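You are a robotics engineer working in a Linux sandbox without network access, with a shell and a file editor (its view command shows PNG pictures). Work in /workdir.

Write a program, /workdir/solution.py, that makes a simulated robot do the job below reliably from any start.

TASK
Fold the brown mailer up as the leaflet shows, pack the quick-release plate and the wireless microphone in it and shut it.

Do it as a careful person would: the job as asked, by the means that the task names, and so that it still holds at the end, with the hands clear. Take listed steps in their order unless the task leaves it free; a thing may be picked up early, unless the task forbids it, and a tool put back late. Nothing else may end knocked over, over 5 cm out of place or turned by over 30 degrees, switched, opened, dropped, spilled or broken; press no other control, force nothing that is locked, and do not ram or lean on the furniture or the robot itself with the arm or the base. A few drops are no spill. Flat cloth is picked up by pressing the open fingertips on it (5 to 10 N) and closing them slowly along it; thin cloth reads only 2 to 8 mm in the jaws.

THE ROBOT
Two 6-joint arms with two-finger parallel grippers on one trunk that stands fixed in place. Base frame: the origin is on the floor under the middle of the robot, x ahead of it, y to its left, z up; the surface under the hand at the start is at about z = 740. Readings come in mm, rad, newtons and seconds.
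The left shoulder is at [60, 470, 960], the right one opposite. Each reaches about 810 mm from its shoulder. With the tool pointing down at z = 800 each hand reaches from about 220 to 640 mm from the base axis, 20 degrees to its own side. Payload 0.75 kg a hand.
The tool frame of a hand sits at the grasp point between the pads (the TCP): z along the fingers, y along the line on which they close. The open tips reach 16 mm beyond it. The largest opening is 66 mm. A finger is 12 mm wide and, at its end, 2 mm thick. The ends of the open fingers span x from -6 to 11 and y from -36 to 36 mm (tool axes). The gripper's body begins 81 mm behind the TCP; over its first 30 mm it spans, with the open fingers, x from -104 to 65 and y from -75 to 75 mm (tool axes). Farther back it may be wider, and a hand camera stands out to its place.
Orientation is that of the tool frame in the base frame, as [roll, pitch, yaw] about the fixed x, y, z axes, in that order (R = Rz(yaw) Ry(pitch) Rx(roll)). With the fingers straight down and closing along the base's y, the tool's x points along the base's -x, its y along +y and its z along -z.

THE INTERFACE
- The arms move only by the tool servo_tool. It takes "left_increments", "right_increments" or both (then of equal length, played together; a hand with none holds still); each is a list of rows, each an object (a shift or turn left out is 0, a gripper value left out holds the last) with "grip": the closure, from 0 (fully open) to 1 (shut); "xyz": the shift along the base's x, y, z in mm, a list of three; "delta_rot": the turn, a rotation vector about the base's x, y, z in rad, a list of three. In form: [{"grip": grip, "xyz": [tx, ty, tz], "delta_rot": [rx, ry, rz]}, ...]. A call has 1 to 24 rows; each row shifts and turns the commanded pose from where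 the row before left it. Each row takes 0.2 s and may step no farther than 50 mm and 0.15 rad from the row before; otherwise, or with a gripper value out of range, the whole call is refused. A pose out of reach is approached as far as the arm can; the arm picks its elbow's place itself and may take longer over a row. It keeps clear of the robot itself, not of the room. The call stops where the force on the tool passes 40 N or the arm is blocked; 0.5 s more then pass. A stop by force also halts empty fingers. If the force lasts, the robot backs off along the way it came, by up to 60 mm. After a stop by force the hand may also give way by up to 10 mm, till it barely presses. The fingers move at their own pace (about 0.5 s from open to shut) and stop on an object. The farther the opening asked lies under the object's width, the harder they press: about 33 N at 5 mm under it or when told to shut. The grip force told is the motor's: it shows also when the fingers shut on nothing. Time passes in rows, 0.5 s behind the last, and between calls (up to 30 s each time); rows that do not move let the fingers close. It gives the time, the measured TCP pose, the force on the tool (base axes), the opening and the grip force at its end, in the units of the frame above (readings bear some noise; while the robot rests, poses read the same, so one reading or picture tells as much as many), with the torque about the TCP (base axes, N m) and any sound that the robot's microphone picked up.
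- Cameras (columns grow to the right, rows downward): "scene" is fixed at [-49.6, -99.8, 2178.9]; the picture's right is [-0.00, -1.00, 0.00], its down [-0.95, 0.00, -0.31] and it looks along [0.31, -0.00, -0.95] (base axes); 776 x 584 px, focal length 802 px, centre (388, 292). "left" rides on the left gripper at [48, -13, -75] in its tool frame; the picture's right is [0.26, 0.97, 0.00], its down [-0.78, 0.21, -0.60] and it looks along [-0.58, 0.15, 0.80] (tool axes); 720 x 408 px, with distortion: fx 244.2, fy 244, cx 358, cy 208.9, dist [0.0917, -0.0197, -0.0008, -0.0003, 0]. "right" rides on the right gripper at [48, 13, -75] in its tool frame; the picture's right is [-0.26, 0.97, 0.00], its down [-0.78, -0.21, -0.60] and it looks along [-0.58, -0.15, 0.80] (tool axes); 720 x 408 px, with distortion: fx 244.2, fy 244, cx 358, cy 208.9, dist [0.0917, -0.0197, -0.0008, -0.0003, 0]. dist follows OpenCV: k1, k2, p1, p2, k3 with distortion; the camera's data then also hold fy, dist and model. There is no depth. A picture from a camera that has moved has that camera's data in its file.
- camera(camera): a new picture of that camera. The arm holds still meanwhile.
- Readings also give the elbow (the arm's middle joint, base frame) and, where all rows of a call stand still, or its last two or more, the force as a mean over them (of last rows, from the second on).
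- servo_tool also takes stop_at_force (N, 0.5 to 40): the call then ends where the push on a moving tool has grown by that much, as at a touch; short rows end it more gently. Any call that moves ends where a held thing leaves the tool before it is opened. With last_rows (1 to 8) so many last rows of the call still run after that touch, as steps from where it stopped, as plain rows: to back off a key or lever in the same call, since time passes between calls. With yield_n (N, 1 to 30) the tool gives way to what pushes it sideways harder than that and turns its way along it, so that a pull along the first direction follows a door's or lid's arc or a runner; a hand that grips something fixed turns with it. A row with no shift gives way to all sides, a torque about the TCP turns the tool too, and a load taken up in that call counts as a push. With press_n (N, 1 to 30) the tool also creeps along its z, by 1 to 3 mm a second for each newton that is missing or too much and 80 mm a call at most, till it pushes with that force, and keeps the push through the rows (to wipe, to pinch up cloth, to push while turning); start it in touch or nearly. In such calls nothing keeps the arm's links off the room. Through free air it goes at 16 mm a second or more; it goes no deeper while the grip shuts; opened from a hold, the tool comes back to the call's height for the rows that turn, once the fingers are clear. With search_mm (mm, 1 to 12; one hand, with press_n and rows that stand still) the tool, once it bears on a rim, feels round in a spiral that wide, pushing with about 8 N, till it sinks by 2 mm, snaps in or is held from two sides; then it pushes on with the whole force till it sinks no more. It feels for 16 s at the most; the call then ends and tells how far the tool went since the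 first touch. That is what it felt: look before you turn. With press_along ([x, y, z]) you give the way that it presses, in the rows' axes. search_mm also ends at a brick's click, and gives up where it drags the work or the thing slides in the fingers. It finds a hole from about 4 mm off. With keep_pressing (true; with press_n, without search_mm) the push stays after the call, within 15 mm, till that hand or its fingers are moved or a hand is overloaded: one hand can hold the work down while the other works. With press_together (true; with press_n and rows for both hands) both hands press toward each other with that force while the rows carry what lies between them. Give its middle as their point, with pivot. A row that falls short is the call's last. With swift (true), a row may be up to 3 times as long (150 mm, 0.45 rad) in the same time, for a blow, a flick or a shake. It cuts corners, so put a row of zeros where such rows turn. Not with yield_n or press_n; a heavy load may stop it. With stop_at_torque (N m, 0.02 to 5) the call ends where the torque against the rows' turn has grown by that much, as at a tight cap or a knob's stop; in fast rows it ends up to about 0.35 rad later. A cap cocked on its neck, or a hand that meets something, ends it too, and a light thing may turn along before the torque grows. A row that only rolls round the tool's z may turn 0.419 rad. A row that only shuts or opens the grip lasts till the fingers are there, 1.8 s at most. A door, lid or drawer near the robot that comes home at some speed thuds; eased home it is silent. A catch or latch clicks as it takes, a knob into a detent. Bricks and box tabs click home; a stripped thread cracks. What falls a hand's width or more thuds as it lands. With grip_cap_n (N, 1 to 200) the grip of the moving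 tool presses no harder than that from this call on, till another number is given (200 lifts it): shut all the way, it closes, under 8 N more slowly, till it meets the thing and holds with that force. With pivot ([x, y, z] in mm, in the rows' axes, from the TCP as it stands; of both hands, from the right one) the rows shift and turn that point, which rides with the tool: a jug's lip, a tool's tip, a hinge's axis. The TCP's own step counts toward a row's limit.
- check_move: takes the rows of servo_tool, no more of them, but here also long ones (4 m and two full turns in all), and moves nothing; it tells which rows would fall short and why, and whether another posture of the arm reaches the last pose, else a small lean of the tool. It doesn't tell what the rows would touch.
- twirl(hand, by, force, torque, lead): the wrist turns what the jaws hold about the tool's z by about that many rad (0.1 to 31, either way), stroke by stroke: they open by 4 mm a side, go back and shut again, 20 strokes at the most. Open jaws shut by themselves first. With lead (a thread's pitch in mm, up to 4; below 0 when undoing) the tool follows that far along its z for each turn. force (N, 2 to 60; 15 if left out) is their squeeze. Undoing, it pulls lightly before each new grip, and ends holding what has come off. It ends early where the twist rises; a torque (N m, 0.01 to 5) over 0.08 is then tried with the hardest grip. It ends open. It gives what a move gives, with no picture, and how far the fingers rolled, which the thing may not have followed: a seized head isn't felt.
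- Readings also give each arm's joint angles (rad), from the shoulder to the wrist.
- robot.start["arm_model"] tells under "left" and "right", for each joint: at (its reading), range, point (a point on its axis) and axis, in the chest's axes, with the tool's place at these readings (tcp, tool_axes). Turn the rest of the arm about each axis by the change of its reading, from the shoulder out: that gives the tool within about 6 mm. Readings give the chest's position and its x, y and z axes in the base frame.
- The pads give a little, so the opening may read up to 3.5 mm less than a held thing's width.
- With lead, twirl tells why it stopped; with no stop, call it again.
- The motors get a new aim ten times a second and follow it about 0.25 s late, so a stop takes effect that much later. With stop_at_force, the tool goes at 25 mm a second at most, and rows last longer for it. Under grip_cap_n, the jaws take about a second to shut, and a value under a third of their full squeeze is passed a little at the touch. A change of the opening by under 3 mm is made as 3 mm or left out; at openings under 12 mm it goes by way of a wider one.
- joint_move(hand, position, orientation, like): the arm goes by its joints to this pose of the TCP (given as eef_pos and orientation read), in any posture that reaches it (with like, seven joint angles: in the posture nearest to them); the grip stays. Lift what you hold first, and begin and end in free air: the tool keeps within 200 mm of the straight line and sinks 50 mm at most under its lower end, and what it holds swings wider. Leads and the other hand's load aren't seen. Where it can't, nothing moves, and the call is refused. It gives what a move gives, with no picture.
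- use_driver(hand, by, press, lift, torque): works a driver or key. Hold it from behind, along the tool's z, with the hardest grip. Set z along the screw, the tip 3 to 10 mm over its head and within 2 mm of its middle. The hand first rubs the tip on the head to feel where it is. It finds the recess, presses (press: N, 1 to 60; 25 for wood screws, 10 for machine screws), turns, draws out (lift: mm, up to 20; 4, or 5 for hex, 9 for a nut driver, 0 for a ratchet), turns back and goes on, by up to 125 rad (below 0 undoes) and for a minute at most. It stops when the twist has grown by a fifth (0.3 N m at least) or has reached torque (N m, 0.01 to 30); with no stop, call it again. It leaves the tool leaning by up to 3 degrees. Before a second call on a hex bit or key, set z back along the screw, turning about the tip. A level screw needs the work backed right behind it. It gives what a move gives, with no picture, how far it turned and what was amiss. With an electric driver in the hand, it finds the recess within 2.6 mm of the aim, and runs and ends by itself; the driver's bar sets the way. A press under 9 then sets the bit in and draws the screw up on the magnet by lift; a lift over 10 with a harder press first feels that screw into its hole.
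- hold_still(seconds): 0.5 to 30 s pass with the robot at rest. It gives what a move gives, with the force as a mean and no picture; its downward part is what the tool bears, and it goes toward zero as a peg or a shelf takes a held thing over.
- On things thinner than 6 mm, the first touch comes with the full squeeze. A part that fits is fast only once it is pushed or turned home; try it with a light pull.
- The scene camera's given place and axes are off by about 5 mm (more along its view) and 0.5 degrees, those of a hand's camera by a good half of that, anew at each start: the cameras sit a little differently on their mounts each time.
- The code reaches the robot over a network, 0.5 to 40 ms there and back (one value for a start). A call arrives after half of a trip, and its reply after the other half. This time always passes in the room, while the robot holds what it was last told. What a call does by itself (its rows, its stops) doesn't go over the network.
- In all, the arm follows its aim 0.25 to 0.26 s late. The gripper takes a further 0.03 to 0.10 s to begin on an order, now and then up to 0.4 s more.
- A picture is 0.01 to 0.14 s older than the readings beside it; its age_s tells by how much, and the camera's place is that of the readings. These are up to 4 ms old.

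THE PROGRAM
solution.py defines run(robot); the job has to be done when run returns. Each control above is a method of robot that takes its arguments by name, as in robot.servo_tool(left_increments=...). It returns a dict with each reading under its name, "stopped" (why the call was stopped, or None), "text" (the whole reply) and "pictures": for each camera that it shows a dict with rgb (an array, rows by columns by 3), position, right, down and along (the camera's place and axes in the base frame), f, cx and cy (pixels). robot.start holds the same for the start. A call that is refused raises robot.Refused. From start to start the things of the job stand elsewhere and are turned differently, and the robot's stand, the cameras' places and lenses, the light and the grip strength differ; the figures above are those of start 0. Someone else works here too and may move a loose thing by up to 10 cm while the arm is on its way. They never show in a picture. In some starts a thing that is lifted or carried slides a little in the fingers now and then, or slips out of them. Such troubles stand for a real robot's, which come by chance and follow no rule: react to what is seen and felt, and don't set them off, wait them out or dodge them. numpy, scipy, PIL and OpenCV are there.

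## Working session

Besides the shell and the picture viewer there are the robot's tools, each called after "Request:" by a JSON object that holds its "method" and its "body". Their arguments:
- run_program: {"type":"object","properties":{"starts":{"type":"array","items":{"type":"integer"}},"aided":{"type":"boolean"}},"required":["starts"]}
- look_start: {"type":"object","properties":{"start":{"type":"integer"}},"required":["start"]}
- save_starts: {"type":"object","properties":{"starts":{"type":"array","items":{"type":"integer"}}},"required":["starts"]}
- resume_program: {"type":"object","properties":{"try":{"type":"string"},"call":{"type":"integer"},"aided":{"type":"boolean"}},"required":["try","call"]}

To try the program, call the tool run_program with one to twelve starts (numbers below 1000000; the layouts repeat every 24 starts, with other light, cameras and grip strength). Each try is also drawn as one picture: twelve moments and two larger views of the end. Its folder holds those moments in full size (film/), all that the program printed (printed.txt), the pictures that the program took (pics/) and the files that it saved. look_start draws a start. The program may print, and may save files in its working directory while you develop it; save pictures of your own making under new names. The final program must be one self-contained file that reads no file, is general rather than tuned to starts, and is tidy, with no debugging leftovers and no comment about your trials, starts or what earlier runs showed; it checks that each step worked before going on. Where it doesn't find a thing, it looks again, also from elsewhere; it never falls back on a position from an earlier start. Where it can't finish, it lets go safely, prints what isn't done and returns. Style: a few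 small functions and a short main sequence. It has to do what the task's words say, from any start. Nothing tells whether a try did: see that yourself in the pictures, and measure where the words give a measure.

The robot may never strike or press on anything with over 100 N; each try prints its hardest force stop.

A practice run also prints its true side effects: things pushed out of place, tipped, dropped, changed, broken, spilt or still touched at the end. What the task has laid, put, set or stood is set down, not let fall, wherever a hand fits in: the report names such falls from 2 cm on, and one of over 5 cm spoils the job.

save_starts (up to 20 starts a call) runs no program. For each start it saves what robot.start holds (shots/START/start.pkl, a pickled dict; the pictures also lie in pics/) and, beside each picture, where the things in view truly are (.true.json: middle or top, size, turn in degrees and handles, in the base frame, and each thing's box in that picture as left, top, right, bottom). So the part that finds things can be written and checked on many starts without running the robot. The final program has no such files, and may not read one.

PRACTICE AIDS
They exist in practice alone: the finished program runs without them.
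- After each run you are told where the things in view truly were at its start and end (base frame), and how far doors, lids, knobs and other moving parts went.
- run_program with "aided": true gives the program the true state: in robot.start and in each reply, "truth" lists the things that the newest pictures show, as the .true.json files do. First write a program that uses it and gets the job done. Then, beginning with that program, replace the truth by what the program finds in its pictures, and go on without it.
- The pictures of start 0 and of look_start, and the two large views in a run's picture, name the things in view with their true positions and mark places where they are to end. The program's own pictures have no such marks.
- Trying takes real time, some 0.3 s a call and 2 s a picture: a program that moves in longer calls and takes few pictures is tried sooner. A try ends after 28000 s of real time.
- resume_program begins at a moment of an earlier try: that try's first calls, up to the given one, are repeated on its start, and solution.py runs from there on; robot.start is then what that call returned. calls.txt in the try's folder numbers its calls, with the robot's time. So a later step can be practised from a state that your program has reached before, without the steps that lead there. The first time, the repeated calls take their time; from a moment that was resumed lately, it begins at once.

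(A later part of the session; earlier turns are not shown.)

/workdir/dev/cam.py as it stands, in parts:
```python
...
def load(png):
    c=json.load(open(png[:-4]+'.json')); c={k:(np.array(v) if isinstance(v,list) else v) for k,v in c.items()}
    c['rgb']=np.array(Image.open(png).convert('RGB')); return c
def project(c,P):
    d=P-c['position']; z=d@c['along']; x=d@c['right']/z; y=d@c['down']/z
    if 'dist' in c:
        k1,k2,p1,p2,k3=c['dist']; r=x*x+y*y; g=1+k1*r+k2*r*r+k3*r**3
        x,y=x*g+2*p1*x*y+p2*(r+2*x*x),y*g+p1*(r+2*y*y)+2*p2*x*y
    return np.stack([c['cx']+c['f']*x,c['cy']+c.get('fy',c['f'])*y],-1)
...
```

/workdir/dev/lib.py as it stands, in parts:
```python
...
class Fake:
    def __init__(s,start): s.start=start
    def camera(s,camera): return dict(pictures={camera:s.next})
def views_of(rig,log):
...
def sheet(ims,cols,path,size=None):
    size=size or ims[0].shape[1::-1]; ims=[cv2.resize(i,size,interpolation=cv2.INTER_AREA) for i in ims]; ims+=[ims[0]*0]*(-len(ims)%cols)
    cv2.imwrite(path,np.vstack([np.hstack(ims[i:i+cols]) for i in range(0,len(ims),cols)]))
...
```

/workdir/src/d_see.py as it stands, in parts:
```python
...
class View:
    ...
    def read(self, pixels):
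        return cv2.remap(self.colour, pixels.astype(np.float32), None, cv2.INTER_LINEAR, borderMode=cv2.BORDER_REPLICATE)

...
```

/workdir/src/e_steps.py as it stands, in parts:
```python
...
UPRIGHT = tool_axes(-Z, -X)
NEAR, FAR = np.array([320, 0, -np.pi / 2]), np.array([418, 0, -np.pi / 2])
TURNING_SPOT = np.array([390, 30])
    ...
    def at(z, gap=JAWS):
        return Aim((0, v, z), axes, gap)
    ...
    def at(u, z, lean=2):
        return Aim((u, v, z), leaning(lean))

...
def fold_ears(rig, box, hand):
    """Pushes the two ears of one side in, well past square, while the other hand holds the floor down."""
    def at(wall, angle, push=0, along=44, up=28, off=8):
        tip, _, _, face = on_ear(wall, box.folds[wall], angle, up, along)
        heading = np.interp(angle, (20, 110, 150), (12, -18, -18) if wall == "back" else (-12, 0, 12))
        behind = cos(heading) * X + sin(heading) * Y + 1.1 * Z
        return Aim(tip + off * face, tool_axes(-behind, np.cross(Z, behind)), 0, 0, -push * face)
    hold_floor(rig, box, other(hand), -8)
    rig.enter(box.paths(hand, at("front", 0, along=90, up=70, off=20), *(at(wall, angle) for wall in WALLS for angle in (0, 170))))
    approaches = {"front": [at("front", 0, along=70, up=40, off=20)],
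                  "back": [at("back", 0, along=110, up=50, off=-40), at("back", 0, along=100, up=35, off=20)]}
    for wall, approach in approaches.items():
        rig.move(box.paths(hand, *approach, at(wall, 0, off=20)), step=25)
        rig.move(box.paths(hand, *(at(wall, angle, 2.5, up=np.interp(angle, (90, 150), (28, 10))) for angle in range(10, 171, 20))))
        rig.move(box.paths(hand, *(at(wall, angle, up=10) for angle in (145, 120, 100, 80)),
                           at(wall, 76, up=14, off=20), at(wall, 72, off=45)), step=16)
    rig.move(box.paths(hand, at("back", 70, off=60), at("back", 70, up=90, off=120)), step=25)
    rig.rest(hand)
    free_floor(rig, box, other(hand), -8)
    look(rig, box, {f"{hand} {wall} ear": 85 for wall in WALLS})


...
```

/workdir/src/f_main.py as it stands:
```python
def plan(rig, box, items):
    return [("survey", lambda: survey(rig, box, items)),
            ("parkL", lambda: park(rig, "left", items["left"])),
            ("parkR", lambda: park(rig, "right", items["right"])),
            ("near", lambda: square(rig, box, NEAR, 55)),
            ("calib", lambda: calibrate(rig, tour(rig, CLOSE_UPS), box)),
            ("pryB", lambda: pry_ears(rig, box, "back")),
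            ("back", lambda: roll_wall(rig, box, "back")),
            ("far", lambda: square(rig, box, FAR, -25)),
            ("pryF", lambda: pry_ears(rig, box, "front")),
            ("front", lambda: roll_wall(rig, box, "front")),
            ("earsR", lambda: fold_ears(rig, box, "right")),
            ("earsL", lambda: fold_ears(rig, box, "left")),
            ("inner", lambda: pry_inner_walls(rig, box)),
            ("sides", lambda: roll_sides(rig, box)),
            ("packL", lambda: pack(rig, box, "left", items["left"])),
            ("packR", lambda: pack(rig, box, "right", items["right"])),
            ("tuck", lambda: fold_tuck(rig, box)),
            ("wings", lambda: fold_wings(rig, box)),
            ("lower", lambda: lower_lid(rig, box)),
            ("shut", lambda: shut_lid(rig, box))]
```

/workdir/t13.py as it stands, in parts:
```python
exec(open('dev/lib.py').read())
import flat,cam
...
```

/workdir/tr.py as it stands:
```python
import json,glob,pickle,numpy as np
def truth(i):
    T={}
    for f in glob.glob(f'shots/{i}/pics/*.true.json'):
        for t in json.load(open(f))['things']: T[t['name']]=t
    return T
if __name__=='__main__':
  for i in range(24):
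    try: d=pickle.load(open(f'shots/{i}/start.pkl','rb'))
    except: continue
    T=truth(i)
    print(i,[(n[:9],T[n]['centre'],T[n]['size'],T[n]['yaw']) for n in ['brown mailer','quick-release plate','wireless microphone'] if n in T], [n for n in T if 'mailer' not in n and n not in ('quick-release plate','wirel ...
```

```bash
cd /workdir && cat dev/steps_v1.py
```

```text
def place(rig,F,home=(400,0,-np.pi/2),u=115):
    home=np.array(home)
    for i in range(3):
        rig.fly(**pair(F,u,0,30,6)); dz=touch(rig,**pair(F,u,0,3,6))
        G=Frame(*blend(np.array([*F.O[:2],F.a]),home,1.05)); A=pair(F,u,0,3,6,dz=dz); B=pair(G,u,0,3,6,dz=dz)
        f={h:(B[h][0]-A[h][0])/max(10,np.linalg.norm(B[h][0]-A[h][0]))*4-[0,0,7] for h in HANDS}
        go(rig,[{h:(*X[h][:3],f[h]) for h in HANDS} for X in (A,B)],step=10,turn=.04); show(rig,('drag',dz))
        go(rig,[B,pair(G,u,0,40,6)]); show(rig,'drag',['scene']); F.update(rig,home)
        if np.abs((np.array([*F.O[:2],F.a])-home)/[6,8,.04]).max()<1: break
def pair(F,u,v,z,tilt=2,grip=1,dz=None,dummy=1,nod=0):
    return {h:F.pose([-s*u,v,z+(dz[h] if dz else 0)],90-90*s,tilt,s*nod,s*dummy,grip) for h,s in SIDE.items()}
def go(rig,P,**k): rig.move(**{h:[p[h] for p in P] for h in P[0]},**k)
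def pry(rig,F,hinge,edge,v,top):
    go(rig,[pair(F,edge+12,v,25)],step=20)
    dz=touch(rig,**pair(F,edge+10,v,0))
    r=edge-hinge-8
    arc=lambda t,r: pair(F,hinge+r*cs(t)[0],v,1.5+r*cs(t)[1],2+.4*t,dz=dz)
    go(rig,[pair(F,edge+10,v,-1,dz=dz),pair(F,edge-4,v,-.5,dz=dz)],step=4); show(rig,('in',dz))
    go(rig,[arc(t,r) for t in np.linspace(6,top,8)],step=8); show(rig,'up',['scene'])
    go(rig,[arc(top*.6,r+12),arc(top*.3,r+30),pair(F,edge+35,v,40)]); show(rig,'off')
def park(rig,F):
    T=truths(rig); W=Frame(0,0,0); P={}
    for h,n in (('left','quick-release plate'),('right','wireless microphone')):
        c=T[n]['centre']
        P[h]=(np.array(c[:2]),T[n]['yaw'])
    def G(h,xy,yaw,z,g):
        yaw=(yaw+90+20*SIDE[h]+90)%180-90-20*SIDE[h]
        return np.r_[xy,740+z+16],rot([0,0,np.radians(yaw)])@np.diag([-1.,1,-1]),g
    for h in HANDS: rig.jump(h,*G(h,*P[h],100,0)[:2])
    rig.move(**{h:[G(h,*P[h],40,0),G(h,*P[h],5,0),G(h,*P[h],5,.5),G(h,*P[h],5,.5),G(h,*P[h],5,.5),G(h,*P[h],14,.5)]+[G(h,[400,430*s],90,z,g) for z,g in((14,.5),(5,.5),(5,0),(5,0),(60,0))] for h,s in SIDE.items()},step=20)
    for h in HANDS: rig.move(**{h:[pair(F,115,0,100)[h]]},step=30)
def ears(rig,F):
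    pry(rig,F,95,151.5,-88,92); F.update(rig)
    pry(rig,F,95,151.5,88,92); F.update(rig); rig.move(**{h:[p] for h,p in pair(F,190,88,130).items()},step=30); rig.rest()
def wall(rig,F,s,e=30):
    name='back' if s>0 else 'front'; assume(**{name:0},lid=0,tuck=0,right_wing=0,left_wing=0)
    def W(h,th,gap=0,back=0,f=0,actual=None,eps=None):
        m=-SIDE[h]; u=np.r_[m,0,0]
        def frame(th,eps):
            rad=np.r_[0,s*cs(th)[0],cs(th)[1]]; n=np.r_[0,-s*cs(th)[1],cs(th)[0]]
            return rad,cs(eps)[0]*u+cs(eps)[1]*n,cs(eps)[1]*u-cs(eps)[0]*n
        if eps is None: eps=np.interp(th,[22,35,60,90,115,138],[42,34,15,0,-8,-17])
        rad,along,normal=frame(th,eps); out=cs(e)[0]*along+cs(e)[1]*rad
        if actual: rad,along,_=frame(*actual)
        return F.raw(np.r_[95*m,61.5*s,1.5]+26*rad+20*along+back*out,tool(-out,-s*m*normal),1-gap/66,0,(0,0,-f))
    both=lambda *P,**k: rig.move(**{h:[W(h,*p) for p in P] for h in HANDS},**k)
    rig.enter(**{h:[W(h,22,34,90,0,(0,48))]+[W(h,t) for t in range(22,142,15)] for h in HANDS})
    both((22,34,45,0,(0,48)),(22,34,0,0,(0,52))); show(rig,'in',['right'])
    both((22,0),(22,0),(22,0),squeeze=.15); show(rig,'pinch')
    for ths in ((35,48),(60,75,90),(105,120),(130,140)):
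        assume(**{name:ths[0]}); both(*[(t,0,0,3) for t in ths]); show(rig,ths[-1],['scene'])
    both(*[(t,0,0,2,None,eps) for t,eps in((125,-12),(110,-6),(95,0),(80,0),(68,0))],(68,30,0,0,None,0),(68,30,70,0,None,0)); assume(**{name:68}); rig.rest(); show(rig,'out',['scene']); F.update(rig)
def front(rig,F): wall(rig,F,-1)
def back(rig,F): wall(rig,F,1)
def home(rig,F): place(rig,F,(418,0,-np.pi/2))
def angles(rig,**d):
    T=truths(rig); return {k:T[k+' wall']['now'] if k+' wall' in T else v for k,v in d.items()}
def other(h): return HANDS[h=='left']
def floor_hold(F,o,u=8):
    m=SIDE[o]; return lambda z,f=0: F.raw([u*m,0,z],rot([0,-m*np.radians(18),0])@tool([0,0,-1],[0,-m,0]),0,0,(0,0,-f))
def press(rig,F,o,u=8):
    H=floor_hold(F,o,u); rig.enter(**{o:[H(110),H(3)]}); rig.move(**{o:[H(20),H(3),H(3,18)]},step=16)
def lift(rig,F,o,u=8):
    H=floor_hold(F,o,u); rig.move(**{o:[H(3),H(130)]},step=25); rig.rest(o)
def fold_ears(rig,F,h,A,start,top,lean):
    m=-SIDE[h]; assume(**A,lid=0,tuck=0,right_wing=0,left_wing=0)
    def W(s,e,f=0,d=44,r=28,out=8):
        w=A['back' if s>0 else 'front']; rad=np.r_[0,s*cs(w)[0],cs(w)[1]]; n=np.r_[0,-s*cs(w)[1],cs(w)[0]]; u=np.r_[m,0,0]
        along=cs(e)[0]*u+cs(e)[1]*n; normal=cs(e)[1]*u-cs(e)[0]*n
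        az=np.interp(e,[20,110,150],[s*12,-18*(s>0),-s*lean[s>0]]); axis=np.r_[m*cs(az)[0],cs(az)[1],1.1]
        return F.raw(np.r_[95*m,61.5*s,1.5]+r*rad+d*along+out*normal,tool(-axis,np.cross([0,0,1],axis)),1,0,-f*normal)
    rig.enter(**{h:[W(-1,start,d=90,r=70,out=20),W(-1,start),W(-1,top),W(1,start),W(1,top)]})
    for s in (-1,1):
        come=[W(1,0,d=110,r=50,out=-40),W(1,0,d=100,r=35,out=20)] if s>0 and not start else [W(s,start,d=70-start/3,r=40,out=20)]
        rig.move(**{h:come+[W(s,start,out=20)]},step=25)
        rig.move(**{h:[W(s,e,2.5,r=np.interp(e,[90,150],[28,10])) for e in np.linspace(start+10,top,9)]}); show(rig,top,['scene'])
        rig.move(**{h:[W(s,e,r=10) for e in (145,120,100,80)]+[W(s,76,out=20,r=14),W(s,72,out=45)]},step=16)
    rig.move(**{h:[W(1,70,out=60),W(1,70,out=120,r=90)]},step=25); rig.rest(h); show(rig,'out',['scene']); F.update(rig)
def first_ears(rig,F,h):
    press(rig,F,other(h)); fold_ears(rig,F,h,angles(rig,front=68,back=62),0,170,(12,18)); lift(rig,F,other(h))
def earsR(rig,F): first_ears(rig,F,'right')
def earsL(rig,F): first_ears(rig,F,'left')
def inner(rig,F): rig.enter(**{h:[pair(F,240,0,60)[h],pair(F,200,0,50,26)[h]] for h in HANDS}); pry(rig,F,168,228,0,60); rig.move(**{h:[p] for h,p in pair(F,260,0,130).items()},step=30); rig.rest(); F.update(rig)
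def roller(F,h):
    m=-SIDE[h]
    def W(al,be,ga,d,tilt,gap=0,f=0,out=3,v=-6,drag=0):
        ph=al+be+ga; p=np.array([98.2,1.5])+63.1*cs(al)+6.7*cs(al+be)+d*cs(ph)+out*cs(ph-90); push=f*cs(ph+90)+drag*f*cs(ph)
        if gap<0: gap=min(66,99.7-gap-1-p[0])
        R=rot([0,m*np.radians(tilt),0])@rot([np.radians(np.interp(tilt,[0,12,25,45],[26,23,8,0])),0,0])@tool([0,0,-1],[-1,0,0])
        return F.raw([m*p[0],v,p[1]],R,1-gap/66,m*gap/2,(m*push[0],0,push[1]))
    return W
def clamp(F,o):
    m=SIDE[o]
    def C(u,z,gap,f=0,v=2,e=24):
        R=tool([m*cs(e)[0],0,-cs(e)[1]],[0,m,0])
        return F.raw(np.array([-m*u,v,z])-R@[10,0,-21],R,1-gap/66,0,(0,0,-f))
    return C
def raise_side(rig,F,h):
    W=roller(F,h)
    up=[W(al,0,ga,d,45,0,f) for al,ga,d,f in ((0,35,42,1),(10,48,40,3),(25,50,38,3),(45,50,36,3),(65,52,34,3),(80,54,33,4),(90,55,32,6))]
    rig.enter(**{h:[W(0,0,40,110,45,out=30),W(0,0,27,60,45,out=20)]+up+[W(90,60,60,45,0),W(90,90,90,45,0)]})
    rig.move(**{h:[W(0,0,27,80,45,out=22),W(0,0,27,55,45,out=14),W(0,0,27,48,45,out=10)]},step=16)
    rig.move(**{h:up[:3]},step=8); show(rig,25,['scene'])
    rig.move(**{h:up[3:]},step=8); show(rig,90,['scene'])
def hold_walls(rig,F,o):
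    C=clamp(F,o)
    rig.enter(**{o:[C(130,120,66),C(100,66,66),C(96,52,0)]})
    rig.move(**{o:[C(100,80,66),C(100,66,66),C(100,65,66,8)]}); show(rig,'touch',['scene',o])
    assume(front=90,back=90); [STATE.pop(k) for k in list(STATE) if 'ear' in k]
    rig.move(**{o:[C(98,61,40,10),C(96,55,14,12),C(96,54,8,12)]},squeeze=.08); show(rig,'upright',['scene',o])
def rim(F,h):
    m=-SIDE[h]; return lambda z,g=1,f=0,t=-3: F.raw([m*95,-6,z],rot([0,m*np.radians(t),0])@rot([np.radians(26),0,0])@tool([0,0,-1],[-1,0,0]),g,0,(0,0,-f))
def straddle(F,h,du=0):
    m=-SIDE[h]
    def S(u,z,tilt,gap,f=0,way=270):
        R=rot([0,m*np.radians(tilt),0])@rot([np.radians(np.interp(tilt,[0,12,25,45],[26,23,8,0])),0,0])@tool([0,0,-1],[-1,0,0])
        return F.raw([m*(u+du),-3,z],R,1-gap/66,m*gap/2,(m*f*cs(way)[0],0,f*cs(way)[1]))
    return S
def lock(rig,F,h,du=0):
    S=straddle(F,h,du); P=rim(F,h)
    def tip(tag):
        show(rig,tag,['scene']); p,R=rig.now(h); g=rig.r[h+'_width']; print('   tip',(F.R.T@(p+R@[4,-SIDE[h]*g/2,16]-F.O)).round(1),g)
    F.update(rig)
    rig.move(**{h:[S(84,88,30,0,3,205),S(91,79,15,0,4,205),S(91,79,15,44,4,205)]},step=6,squeeze=.06); tip('spread')
    rig.move(**{h:[S(88,77,15,44,14,220),S(84,73,12,44,22,228)]},step=2.5); tip('bend')
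    rig.move(**{h:[S(80,68,8,44,18,232),S(72,58,4,40,11,245),S(67,45,0,36,7,260),S(68,32,0,34,4,270),S(69,21,0,33,2,270)]},step=5); tip('over')
    rig.move(**{h:[S(80,20,0,21),P(20,.85),P(20),P(20),P(20)]},step=5,squeeze=.06); tip('shut')
    rig.move(**{h:[P(19,1,8),P(18,1,12),P(17,1,12),P(14,1,12),P(11,1,12)]},cap=8); show(rig,'seat',['scene'])
    rig.move(**{h:[P(14,1,10,0)]*3},cap=200)
def raiseR(rig,F):
    assume(front=70,back=62,lid=0,tuck=0,right_wing=0,left_wing=0,**{s+'_'+w+'_ear':85 for s in HANDS for w in('front','back')},left_inner=27)
    press(rig,F,'left',-15); raise_side(rig,F,'right'); lift(rig,F,'left',-15)
def holdL(rig,F): hold_walls(rig,F,'left')
def lockR(rig,F): lock(rig,F,'right')
def release(rig,F,o='left'):
    C=clamp(F,o); rig.move(**{o:[C(96,56,8),C(100,85,8),C(130,130,8)]},step=16); rig.rest(o); show(rig,'released',['scene'])
def raiseL(rig,F): assume(front=87,back=87,lid=0,tuck=0,right_wing=0,left_wing=0); raise_side(rig,F,'left')
def lockL(rig,F): lock(rig,F,'left')
def leave(rig,F):
    rig.move(**{h:[rim(F,h)(14,1,0,0),rim(F,h)(14,.5,0,0),rim(F,h)(100,.5,0,0)] for h in HANDS},step=20,squeeze=.12); rig.rest(); show(rig,'left',['scene']); F.update(rig)
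def pack(rig,F):
    assume(front=90,back=88,lid=0,tuck=0,right_wing=0,left_wing=0,right_outer=90,left_outer=90)
    T=truths(rig); N={'left':('quick-release plate',50,-33),'right':('wireless microphone',46,35)}
    R0=rot([np.radians(4),0,0])@tool([0,0,-1],[1,0,0]); G={}
    for h,(n,w,u) in N.items():
        c=T[n]['centre'] if n in T else (400,430*SIDE[h]); G[h]=Frame(*c[:2],np.radians(T[n]['yaw']-180 if n in T else -90))
    at=lambda h,z,g: G[h].raw([0,-4,z],R0,g)
    rig.enter(**{h:[at(h,70,0),at(h,6,0),F.raw([N[h][2],-4,9],R0)] for h in HANDS})
    rig.move(**{h:[at(h,6,0),at(h,6,.5),at(h,6,.5),at(h,6,.5),at(h,95,.5)] for h in HANDS},step=16); show(rig,'got',HANDS)
    for h,(n,w,u) in N.items():
        put=lambda z,g,u=u: F.raw([u,-4,z],R0,g); g=1-(w+5)/66
        rig.move(**{h:[put(95,.5,-160*SIDE[h]),put(95,.5)]},step=30); rig.move(**{h:[put(30,.5),put(8,.5),put(8,.5)]},step=12); show(rig,'down',[h])
        rig.move(**{h:[put(8,g),put(8,g),put(100,g),put(130,g,-200*SIDE[h])]},step=20); rig.rest(h); show(rig,'put',['scene']); F.update(rig)
def wing_pose(F,h,e=0):
    m=-SIDE[h]
    def W(w,r,gap=0,back=0,off=0,s=78,L=-2,f=0):
        up=np.r_[0,-cs(L)[1],cs(L)[0]]; front=np.r_[0,-cs(L)[0],-cs(L)[1]]; u=np.r_[m,0,0]
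        along=cs(w)[0]*u+cs(w)[1]*front; normal=cs(w)[0]*front-cs(w)[1]*u; out=cs(e)[0]*along+cs(e)[1]*up
        return F.raw(np.r_[87.2*m,63,64.5]+s*up+r*along+back*out+off*normal,tool(-out,m*normal),1-gap/66,0,(0,0,-f))
    return W
def wings(rig,F):
    assume(front=90,back=88,lid=0,tuck=0,right_outer=90,left_outer=90); STATE.pop('right wing',0); STATE.pop('left wing',0)
    W={h:wing_pose(F,h) for h in HANDS}; both=lambda *P,**k: rig.move(**{h:[W[h](*p) for p in P] for h in HANDS},**k)
    rig.enter(**{h:[W[h](0,14,30,90)]+[W[h](w,14) for w in (0,30,60,90)] for h in HANDS})
    both((0,14,30),step=16); show(rig,'in',HANDS)
    both((0,14),(0,14),(0,14),squeeze=.15)
    both(*[(w,14) for w in (15,30,45)]); show(rig,45,['scene'])
    both(*[(w,14) for w in (60,75,88)]); show(rig,88,['scene'])
    both((70,14),(50,14),(45,14,24),(45,14,24,60)); show(rig,'off',['scene']); F.update(rig)
def wings2(rig,F):
    W={h:wing_pose(F,h) for h in HANDS}; both=lambda *P,**k: rig.move(**{h:[W[h](0,r,gap,0,front-gap/2) for r,front,gap in P] for h in HANDS},**k)
    both((95,50,38),(75,14,38),(36,16,38),step=20); show(rig,'side',['scene'])
    both((24,22,38),(12,30,38),(0,33,38),step=6); show(rig,'90',['scene'])
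    both((-12,33,38),(-25,31,36),(-33,24,29),step=6,squeeze=.06); show(rig,'wipe',['scene'])
    both((-35,10,13),(-35,2,0),(-35,2,0),(-35,2,0),step=6,squeeze=.08); show(rig,'pinch',['scene'])
    both((-33,24,29),(-25,34,42),(0,36,46),(40,30,46),step=8,squeeze=.08); show(rig,'free',['scene']); F.update(rig)
def tuck_pose(F,h,e,u,flip=1):
    m=-SIDE[h]
    def W(t,r,gap=0,back=0,off=0,L=-1,f=0):
        up=np.r_[0,-cs(L)[1],cs(L)[0]]; along=np.r_[0,-cs(L+t)[1],cs(L+t)[0]]; normal=np.r_[0,-cs(L+t)[0],-cs(L+t)[1]]
        out=cs(e)[0]*along+[m*cs(e)[1],0,0]
        return F.raw(np.r_[m*u,62.5,64.5]+119.8*up+r*along+back*out+off*normal,tool(-out,flip*m*normal),1-gap/66,0,(0,0,-f))
    return W
def tuck(rig,F,h='right'):
    W=tuck_pose(F,h,62,35,FLIP); one=lambda *P,**k: rig.move(**{h:[W(*p) for p in P]},**k)
    rig.enter(**{h:[W(0,22,30,90)]+[W(t,22) for t in (0,30,60,90,110)]})
    one((0,22,30),step=16); show(rig,'in',[h])
    one((0,22),(0,22),(0,22),squeeze=.15)
    one(*[(t,22,0,0,0,3,4) for t in (15,30,45)]); show(rig,45,['scene'])
    one(*[(t,22,0,0,0,3,4) for t in (60,75,90,102,112)]); show(rig,112,['scene'])
    one((90,22),(70,22),(58,22),(54,22,24),(54,22,24,80)); show(rig,'off',['scene']); F.update(rig); rig.rest(h)
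def up(a): return np.r_[0,-cs(a)[1],cs(a)[0]]
def side_pose(F,h):
    m=-SIDE[h]; u=np.r_[m,0,0]
    def W(L,r,d,gap,psi,down=0,fore=0,s=85):
        out=cs(psi)[0]*u-cs(psi)[1]*up(L+90); normal=cs(psi)[0]*up(L+90)+cs(psi)[1]*u
        return F.raw(np.r_[87.2*m,62,64.5]+s*up(L)+d*up(L+90)+r*u,tool(-out,m*normal),1-gap/66,m*gap/2,fore*up(L+90)-down*up(L))
    return W
def carry(rig,F):
    W={h:side_pose(F,h) for h in HANDS}; both=lambda *P,**k: rig.move(**{h:[W[h](*p) for p in P] for h in HANDS},**k)
    both((0,95,50,38,0),(0,75,14,38,5),(0,36,16,38,8),step=20)
    both((0,24,22,38,8),(0,12,28,36,10),(0,0,30,35,10),(0,-8,29,33,12,3),step=6,squeeze=.06); show(rig,'in',['scene'])
    both((10,-8,29,33,14,7,3),(25,-8,29,33,17,6,4),step=6); show(rig,25,['scene'])
    x=F.O[0]
    for t,P in ((.3,(40,-8,29,33,20,2,4)),(.6,(50,-8,29,33,20,1,4)),(1,(60,-7,28,33,22,0,4))): F.O[0]=blend(x,365,t); both(P,step=6)
    show(rig,60,['scene'])
    both((60,5,27,33,24,0,4),step=4); show(rig,'ease',['scene'])
    both((60,30,22,33,24),(50,70,10,33,24),step=12); show(rig,'off',['scene']); rig.rest()
    show(rig,'later',['scene'])
    F.update(rig)
def backstop(F,h):
    m=-SIDE[h]; R=rot([0,m*np.radians(52),0])@tool([0,0,-1],[1,0,0])@rot([0,np.radians(-20),0])
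    return lambda off,u=0,f=0: F.raw([m*u,63+6+off,38+u/2],R,1-36/66,0,(0,-f,0))
def tuck_push(F,h):
    m=-SIDE[h]; R=rot([np.radians(40),0,0])@tool([0,0,-1],[0,m,0])
    return lambda L,T,f=0,down=0,lift=0,r=36: F.raw(np.r_[0,62,64.5]+119.8*up(L)+r*up(L+T)+(2+lift)*up(L+T-90),R,1-42/66,-m*21,f*up(L+T+90)+down*up(L+T))
def shut(rig,F):
    A=backstop(F,'left'); B=tuck_push(F,'right'); T=truths(rig); L=T['lid']['now'] if 'lid' in T else 34; t=T['tuck flap']['now'] if 'tuck flap' in T else 53
    rig.enter(left=[A(25,130),A(0)],right=[B(L,t,0,0,50),B(L,t),B(60,112)])
    rig.move(left=[A(15),A(0)],right=[B(L,t,0,0,20),B(L,t,0,0,8)],step=16); show(rig,'on',['scene'])
    rig.move(left=[A(0,f=f) for f in (0,0,1)],right=[B(L,t),B(44,75,2),B(50,95,4)],step=5); show(rig,'95',['scene'])
    rig.move(left=[A(0,f=2)],right=[B(56,112,5,1)],step=5); show(rig,'112',['scene'])
    rig.move(left=[A(0,f=2)]*2,right=[B(62,112,5,3),B(69,109,5,5,0,34)],step=4); show(rig,'68',['scene'])
    p,R,g,_=B(69,109,0,0,0,34); rig.move(left=[A(0),A(25)],right=[(p-12*R[:,2],R,g),(p-60*R[:,2],R,g)],step=8); show(rig,'free',['scene'])
    R=rot([np.radians(30),0,0])@tool([0,0,-1],[0,1,0]); top=lambda L,f=0,lift=0: F.raw(np.r_[0,62,66+lift]+98*up(L),R,1,0,(0,0,-f))
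    rig.move(left=[A(25,130)],right=[top(60,0,30)],step=20); rig.rest('left')
    rig.move(right=[top(68),top(80,10),top(90,14),top(91,18)],step=5); show(rig,'home',['scene'])
    rig.move(right=[top(90),top(90,0,80)],step=10); show(rig,'off',['scene']); rig.rest()
    for i in range(2): rig.r=rig.robot.hold_still(seconds=30); show(rig,'later',['scene'])
```

View /workdir/start0/pics/000_scene.png

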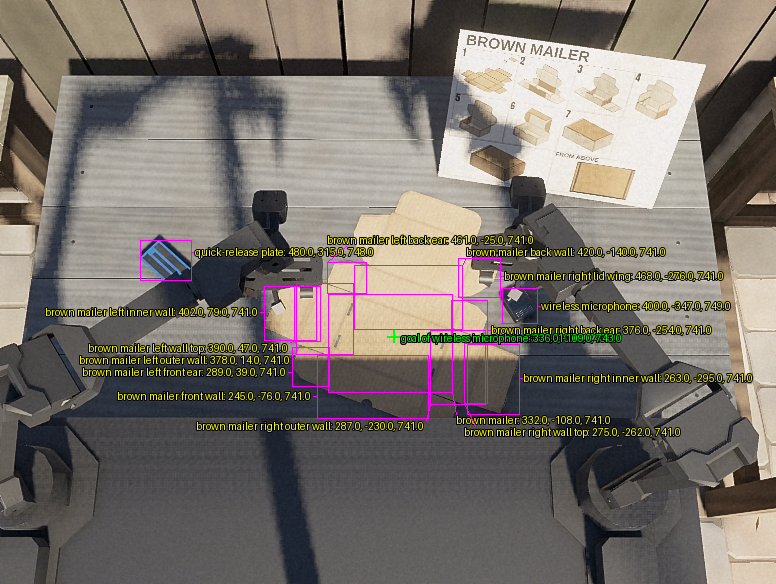

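```bash
cd /workdir && cat dev/cam.py && cat > t14.py <<'E'
exec(open('dev/lib.py').read())
import cam,json
ims=[]
for i in range(24):
    st=pickle.load(open(f'shots/{i}/start.pkl','rb')); c=st['pictures']['scene']
    g=np.stack(np.meshgrid(np.arange(100,-700,-3.),np.arange(900,350,-3.)),-1)[...,::-1]; P=np.c_[g.reshape(-1,2),np.full(g.shape[0]*g.shape[1],740.)]
    p=cam.project(c,P).reshape(*g.shape[:2],2).astype(np.float32); im=cv2.remap(c['rgb'][...,::-1],p,None,cv2.INTER_LINEAR).copy()
    for x in (500,600,700): cv2.line(im,(0,(900-x)//3),(300,(900-x)//3),(0,0,255) if x==500 else (255,0,0),1)
    for y in (0,-200,-400): cv2.line(im,((100-y)//3,0),((100-y)//3,300),(0,160,0),1)
    cv2.putText(im,str(i),(3,18),0,.6,(0,0,255),2); ims.append(im)
sheet(ims,5,'v/a.png',(256,176))
E
python3 t14.py
```

```text
import numpy as np, cv2, json
from PIL import Image
def load(png):
    c=json.load(open(png[:-4]+'.json')); c={k:(np.array(v) if isinstance(v,list) else v) for k,v in c.items()}
    c['rgb']=np.array(Image.open(png).convert('RGB')); return c
def project(c,P):
    d=P-c['position']; z=d@c['along']; x=d@c['right']/z; y=d@c['down']/z
    if 'dist' in c:
        k1,k2,p1,p2,k3=c['dist']; r=x*x+y*y; g=1+k1*r+k2*r*r+k3*r**3
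        x,y=x*g+2*p1*x*y+p2*(r+2*x*x),y*g+p1*(r+2*y*y)+2*p2*x*y
    return np.stack([c['cx']+c['f']*x,c['cy']+c.get('fy',c['f'])*y],-1)
def rect(c,cx,cy,yaw,s=2,z=743,ur=(-260,260),vr=(-150,330)):
    u,v=np.meshgrid(np.arange(ur[0],ur[1],1/s),np.arange(vr[1],vr[0],-1/s))
    a=np.radians(yaw); P=np.stack([cx+u*np.cos(a)-v*np.sin(a),cy+u*np.sin(a)+v*np.cos(a),0*u+z],-1)
    m=project(c,P).astype(np.float32)
    return cv2.remap(c['rgb'],m[...,0],m[...,1],cv2.INTER_CUBIC)
```

View /workdir/v/a.png

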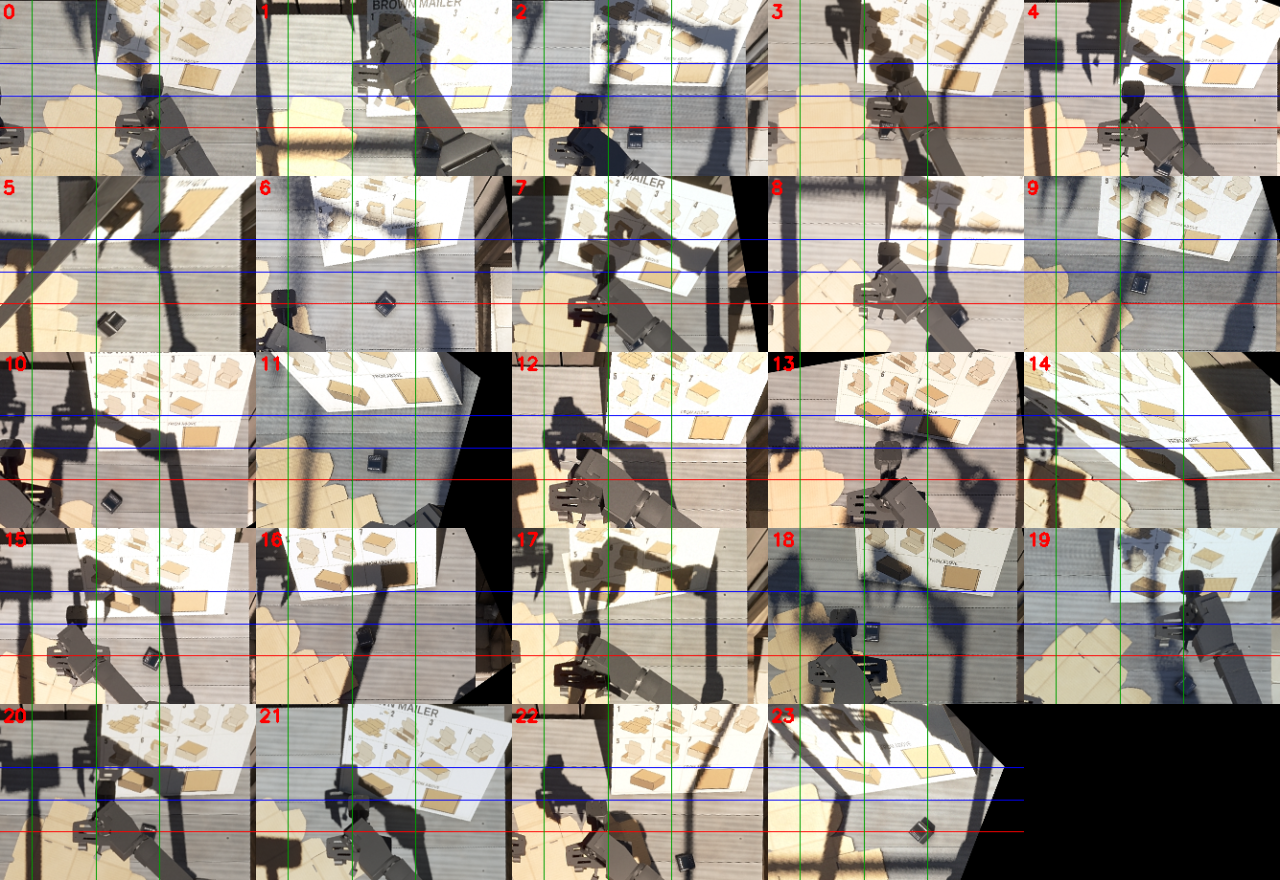

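```bash
cd /workdir && for r in 062 064 065; do echo == $r; cut -c1-170 runs/${r}_start13/printed.txt | tail -22; done
sed -i 's|^NEAR, FAR = .*|NEAR, FAR, HOME = (np.array([x, 0, -np.pi / 2]) for x in (320, 418, 378))|' src/e_steps.py
sed -i 's|            ("earsR"|            ("home", lambda: square(rig, box, HOME, 0)),\n            ("earsR"|' src/f_main.py
python3 mock2.py 13
```

```text
== 062
see [418.0, -8.0, 741.0] -90.0 0 | F90 B89 lo90 lt80 li100 ro90 rt80 ri100 L-1 | l[-2,0,-3]F[5,-3,-2] r[1,0,-2]F[8,5,-1]
## see call 180 t 341.5
in [418.0, -8.0, 741.0] -90.0 0 | F90 B89 lo90 lt80 li100 ro90 rt80 ri100 L-1 | l[-2,0,-2]F[4,-2,-2] r[0,1,-2]F[-12,-8,1]
45 [425.0, -10.0, 741.0] -90.0 0 | F90 B90 lo90 lt80 li100 ro90 rt80 ri100 L7 T38 | l[-2,0,-2]F[3,-1,-2] r[-4,0,-1]F[6,5,1]w2
112 [430.0, -10.0, 741.0] -89.0 0 | F90 B90 lo90 lt80 li100 ro90 rt80 ri100 L8 T106 | l[-2,0,-2]F[3,-1,-1] r[-1,0,-2]F[-7,-5,10]w2
off [430.0, -10.0, 741.0] -89.0 0 | F90 B90 lo90 lt80 li100 ro90 rt80 ri100 L1 T53 | l[-2,0,-2]F[3,-1,-2] r[0,0,-2]F[10,7,-4]
## tuck call 192 t 362.4
in [430.0, -10.0, 741.0] -89.0 0 | F90 B90 lo90 lt80 li100 ro90 rt80 ri100 L1 T53 | l[-1,1,-3]F[-12,6,5] r[0,1,-3]F[-11,-4,4]
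45 [428.0, -10.0, 742.0] -90.0 0 | F90 B90 lo90 lt80 li100 ro90 rt80 ri100 L-2 lw43 rw43 T53 | l[-3,-1,-3]F[7,-6,-11]w2 r[-2,2,-2]F[8,6,-11]w2
88 [431.0, -9.0, 742.0] -90.0 0 | F90 B90 li100 rt80 L-2 lw87 rw86 T53 | l[-2,-1,-4]F[-5,10,4]w2 r[-1,1,-2]F[-4,-9,5]w2
off [430.0, -10.0, 741.0] -90.0 0 | F90 B90 lo90 lt80 li100 ro90 rt80 ri100 L-1 lw42 rw42 T53 | l[1,0,-2]F[6,-6,-9] r[1,1,0]F[6,6,-8]
## wings call 205 t 385.0
in [431.0, -10.0, 741.0] -90.0 0 | F90 B90 lo90 lt80 li100 ro90 rt80 ri100 L1 lw100 rw101 T53 | l[1,3,-5]F[-14,9,8] r[1,-3,-5]F[-14,-7,6]
25 [428.0, -10.0, 741.0] -90.0 0 | F90 lo90 lt80 li100 ro90 rt80 ri100 L23 lw98 rw100 T53 | l[0,3,-8]F[13,-3,-5] r[-1,-3,-9]F[12,2,-6]
60 [422.0, -10.0, 741.0] -90.0 0 | F90 B91 lo90 lt80 ro90 rt80 ri100 L57 lw96 rw102 T53 | l[-1,2,-3]F[12,-3,-6] r[-2,-2,-5]F[10,3,-6]
ease [419.0, -9.0, 741.0] -90.0 0 | F90 B91 lo90 lt80 ro90 rt80 ri100 L56 lw88 rw88 T53 | l[-3,-1,-3]F[6,-6,-6] r[-4,0,-4]F[8,6,-8]
off [419.0, -8.0, 741.0] -90.0 0 | F90 lo90 lt80 li100 ro90 rt80 ri100 L35 lw86 rw86 T53 | l[0,1,1]F[-4,1,-4] r[-1,-1,-1]F[-6,1,-4]
later [419.0, -8.0, 741.0] -90.0 0 | F90 lo90 lt80 li100 ro90 rt80 ri100 L35 lw86 rw86 T53 | l[-2,0,-4]F[7,-2,-3] r[-2,-2,-1]F[8,3,-3]
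later [419.0, -8.0, 741.0] -90.0 0 | F90 lo90 lt80 li100 ro90 rt80 ri100 L35 lw86 rw86 T53 | l[-2,0,-4]F[6,-1,-2] r[-2,-2,-1]F[7,2,-3]
## carry call 221 t 410.9
## shut call 221 t 410.9
== 064
see [430.0, -10.0, 741.0] -90.0 0 | F90 B90 lo90 lt80 li100 ro90 rt80 ri100 L-1 lw43 rw43 T53 | l[1,0,-1]F[6,-6,-9] r[1,1,0]F[5,6,-9]
## see call 206 t 385.2
in [432.0, -9.0, 741.0] -90.0 0 | F90 B90 lo90 lt80 li100 ro90 rt80 ri100 L1 lw100 rw101 T53 | l[0,3,-6]F[-14,8,7] r[1,-3,-6]F[-13,-7,6]
25 [428.0, -10.0, 741.0] -90.0 0 | F90 lo90 lt80 li100 ro90 rt80 ri100 L22 rw101 T53 | l[0,3,-8]F[14,-2,-5] r[-1,-3,-9]F[13,1,-6]
60 [355.0, -11.0, 741.0] -90.0 0 | F90 B91 lo90 lt80 ro90 rt80 L57 T53 | l[-1,1,-3]F[10,-3,-6] r[-2,-1,-5]F[10,3,-8]
ease [354.0, -9.0, 741.0] -90.0 0 | F90 B91 lo90 lt80 ro90 rt80 ri100 L56 rw88 T53 | l[-2,0,-3]F[8,-6,-5] r[-4,-1,-4]F[6,6,-6]
off [353.0, -9.0, 741.0] -90.0 0 | F90 B91 lo90 lt80 ro90 rt80 L32 rw86 T53 | l[-1,0,-1]F[-4,-1,-6] r[0,0,-1]F[-4,0,-7]
later [353.0, -9.0, 741.0] -90.0 0 | F90 B91 lo90 lt80 ro90 rt80 L32 rw86 T53 | l[1,-1,-4]F[10,-4,-1] r[1,-2,-5]F[10,3,-1]
## carry call 221 t 405.4
on [353.0, -9.0, 741.0] -90.0 0 | F90 lo90 lt80 ro90 rt80 ri100 L32 rw86 T53 | l[0,1,-2]F[16,-10,-8] r[-1,-2,-4]F[1,3,4]
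95 [351.0, -10.0, 741.0] -89.0 0 | F90 B91 lo90 lt80 li100 ro90 rt80 ri100 L50 lw88 rw88 T105 | l[-2,2,0]F[6,0,-2] r[3,-3,-2]F[-4,6,8]
112 [341.0, -12.0, 741.0] -88.0 0 | F90 B91 lo90 lt80 li100 ro90 rt80 ri100 L41 lw88 rw88 T138 | l[-12,-1,-3]F[-3,6,4] r[11,-10,-4]F[-3,4,6]
68 [339.0, -13.0, 741.0] -89.0 0 | F90 B91 lo90 lt80 li100 ro90 rt80 ri100 L51 lw88 rw88 T138 | l[-14,-3,-4]F[0,4,2] r[16,-11,-2]F[1,5,9]
NEWS stopped in row 4 (right hand) the held thing left the tool; the commanded pose is now the measured one
slip stopped in row 4 (right hand): the held 
free [342.0, -2.0, 781.0] -90.0 25 | F90 B89 lo90 lt80 li100 ro90 rt80 L9 lw56 rw60 T129 | l[2,-4,16]F[-17,11,4] r[-1,1,0]F[-1,-1,-10]
NEWS stops so far 1, the hardest at 43 N
NEWS stopped in row 19 (right hand) the force on the tool passed its limit at 43 N (the readings are from after the stop); the commanded pose is now the measured one
STOP stopped in row 19 (right hand): the force on the tool passed its limit at 43 N (the readings are from after the stop); the commanded pose is now the measured one []
== 065
see [353.0, -9.0, 741.0] -90.0 0 | F90 B91 lo90 lt80 ro90 rt80 L32 lw86 rw86 T53 | l[1,-1,-4]F[10,-4,-2] r[1,-2,-4]F[9,3,-2]
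## see call 222 t 405.5
on [353.0, -9.0, 741.0] -90.0 0 | F90 lt80 ro90 rt80 ri100 L32 lw86 rw86 T53 | l[-1,1,-2]F[17,-11,-7] r[-1,-1,-4]F[1,3,5]
95 [353.0, -9.0, 741.0] -90.0 0 | F90 B91 lo90 lt80 li100 ro90 rt80 ri100 L50 lw88 rw88 T98 | l[0,1,0]F[6,-3,-4] r[0,-2,-1]F[-4,4,6]
112 [352.0, -9.0, 741.0] -90.0 0 | F90 B91 lo90 lt80 li100 ro90 rt80 ri100 L49 lw88 rw88 T118 | l[-1,2,0]F[7,-2,-4] r[2,-3,-1]F[-3,4,8]
68 [352.0, -9.0, 741.0] -89.0 0 | F90 B91 lo90 lt80 li100 ro90 rt80 ri100 L65 lw88 rw88 T116 | l[-1,2,1]F[7,-2,-5] r[2,-4,-3]F[-2,3,8]
NEWS stopped in row 4 (right hand) the held thing left the tool; the commanded pose is now the measured one
slip stopped in row 4 (right hand): the held 
free [352.0, -10.0, 741.0] -90.0 0 | F90 B91 lo90 lt80 li100 ro90 rt80 ri100 L62 lw88 rw88 T104 | l[4,-4,12]F[-17,10,5] r[2,-1,6]F[2,6,-6]
home [352.0, -10.0, 741.0] -90.0 0 | F89 B91 lo90 lt80 li100 ro90 rt80 ri100 L91 lw89 rw89 T89 | l[3,-4,12]F[7,-4,-2] r[-2,-3,-3]F[3,8,12]
off [352.0, -10.0, 741.0] -90.0 0 | F89 B91 lo90 lt80 li100 ro90 rt80 ri100 L91 lw89 rw89 T89 | l[3,-3,12]F[6,-2,-3] r[0,5,10]F[-1,-2,-7]
later [352.0, -10.0, 741.0] -90.0 0 | F89 B91 lo90 lt80 li100 ro90 rt80 ri100 L91 lw89 rw89 T89 | l[1,-3,14]F[3,-1,-2] r[-1,3,9]F[3,2,-2]
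later [352.0, -10.0, 741.0] -90.0 0 | F89 B91 lo90 lt80 li100 ro90 rt80 ri100 L91 lw89 rw89 T89 | l[0,-3,15]F[2,-2,0] r[-1,2,10]F[1,1,-1]
## shut call 247 t 503.5
back lowl=0 lowr=0
far l:back(a3)=-10 l:lid(a3)=-3 l:left wing(dummy)=-20 r:back(b3)=-10 r:lid(b3)=-3 r:right wing(dummy)=-20
front platl=4 lowl=-6 platr=4 lowr=-6
earsR platr=3 lowr=8 leafr(dummy)=-12 r:right wing(rail)=-1
earsL platl=3 lowl=8 l:left wing(rail)=-1
sides lowl=7 l:front(cam)=-5 lowr=7 r:front(cam)=-5
packL liml(J6)=0
packR limr(J6)=0
wings l:front(cam)=3 r:front(cam)=3
shut lowl=9 liml(J2)=11 platr=8
time 625 calls 327 pics 113
```

```bash
cd /workdir && python3 - <<'E'
import re
p='src/e_steps.py'; s=open(p).read()
s=s.replace('NEAR, FAR, HOME = (np.array([x, 0, -np.pi / 2]) for x in (320, 418, 378))','NEAR, FAR = np.array([320, 0, -np.pi / 2]), np.array([418, 0, -np.pi / 2])')
s=s.replace('heading = np.interp(angle, (20, 110, 150), (12, -18, -18) if wall == "back" else (-12, 0, 12))','heading = -20 if wall == "back" else np.interp(angle, (20, 110, 150), (-12, 0, 12))')
s=s.replace('"back": [at("back", 0, along=110, up=50, off=-40), at("back", 0, along=100, up=35, off=20)]}','"back": [at("back", 0, along=100, up=50, off=-40), at("back", 0, along=82, up=35, off=27)]}')
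s=s.replace('{"front": [at("front", 0, along=70, up=40, off=20)],','{"front": [at("front", 0, along=70, up=40, off=27)],')
s=s.replace('*approach, at(wall, 0, off=20))','*approach, at(wall, 0, off=27))')
open(p,'w').write(s)
E
sed -i '/"home"/d' src/f_main.py; python3 mock2.py 13 earsL
```

```text
back lowl=0 lowr=0
far l:back(a3)=-10 l:lid(a3)=-3 l:left wing(dummy)=-20 r:back(b3)=-10 r:lid(b3)=-3 r:right wing(dummy)=-20
front platl=4 lowl=-6 platr=4 lowr=-6
earsR lowr=10 leafr(rail)=-11 r:right wing(rail)=-1
earsL lowl=10 l:left wing(rail)=-1
time 329 calls 175 pics 72
```

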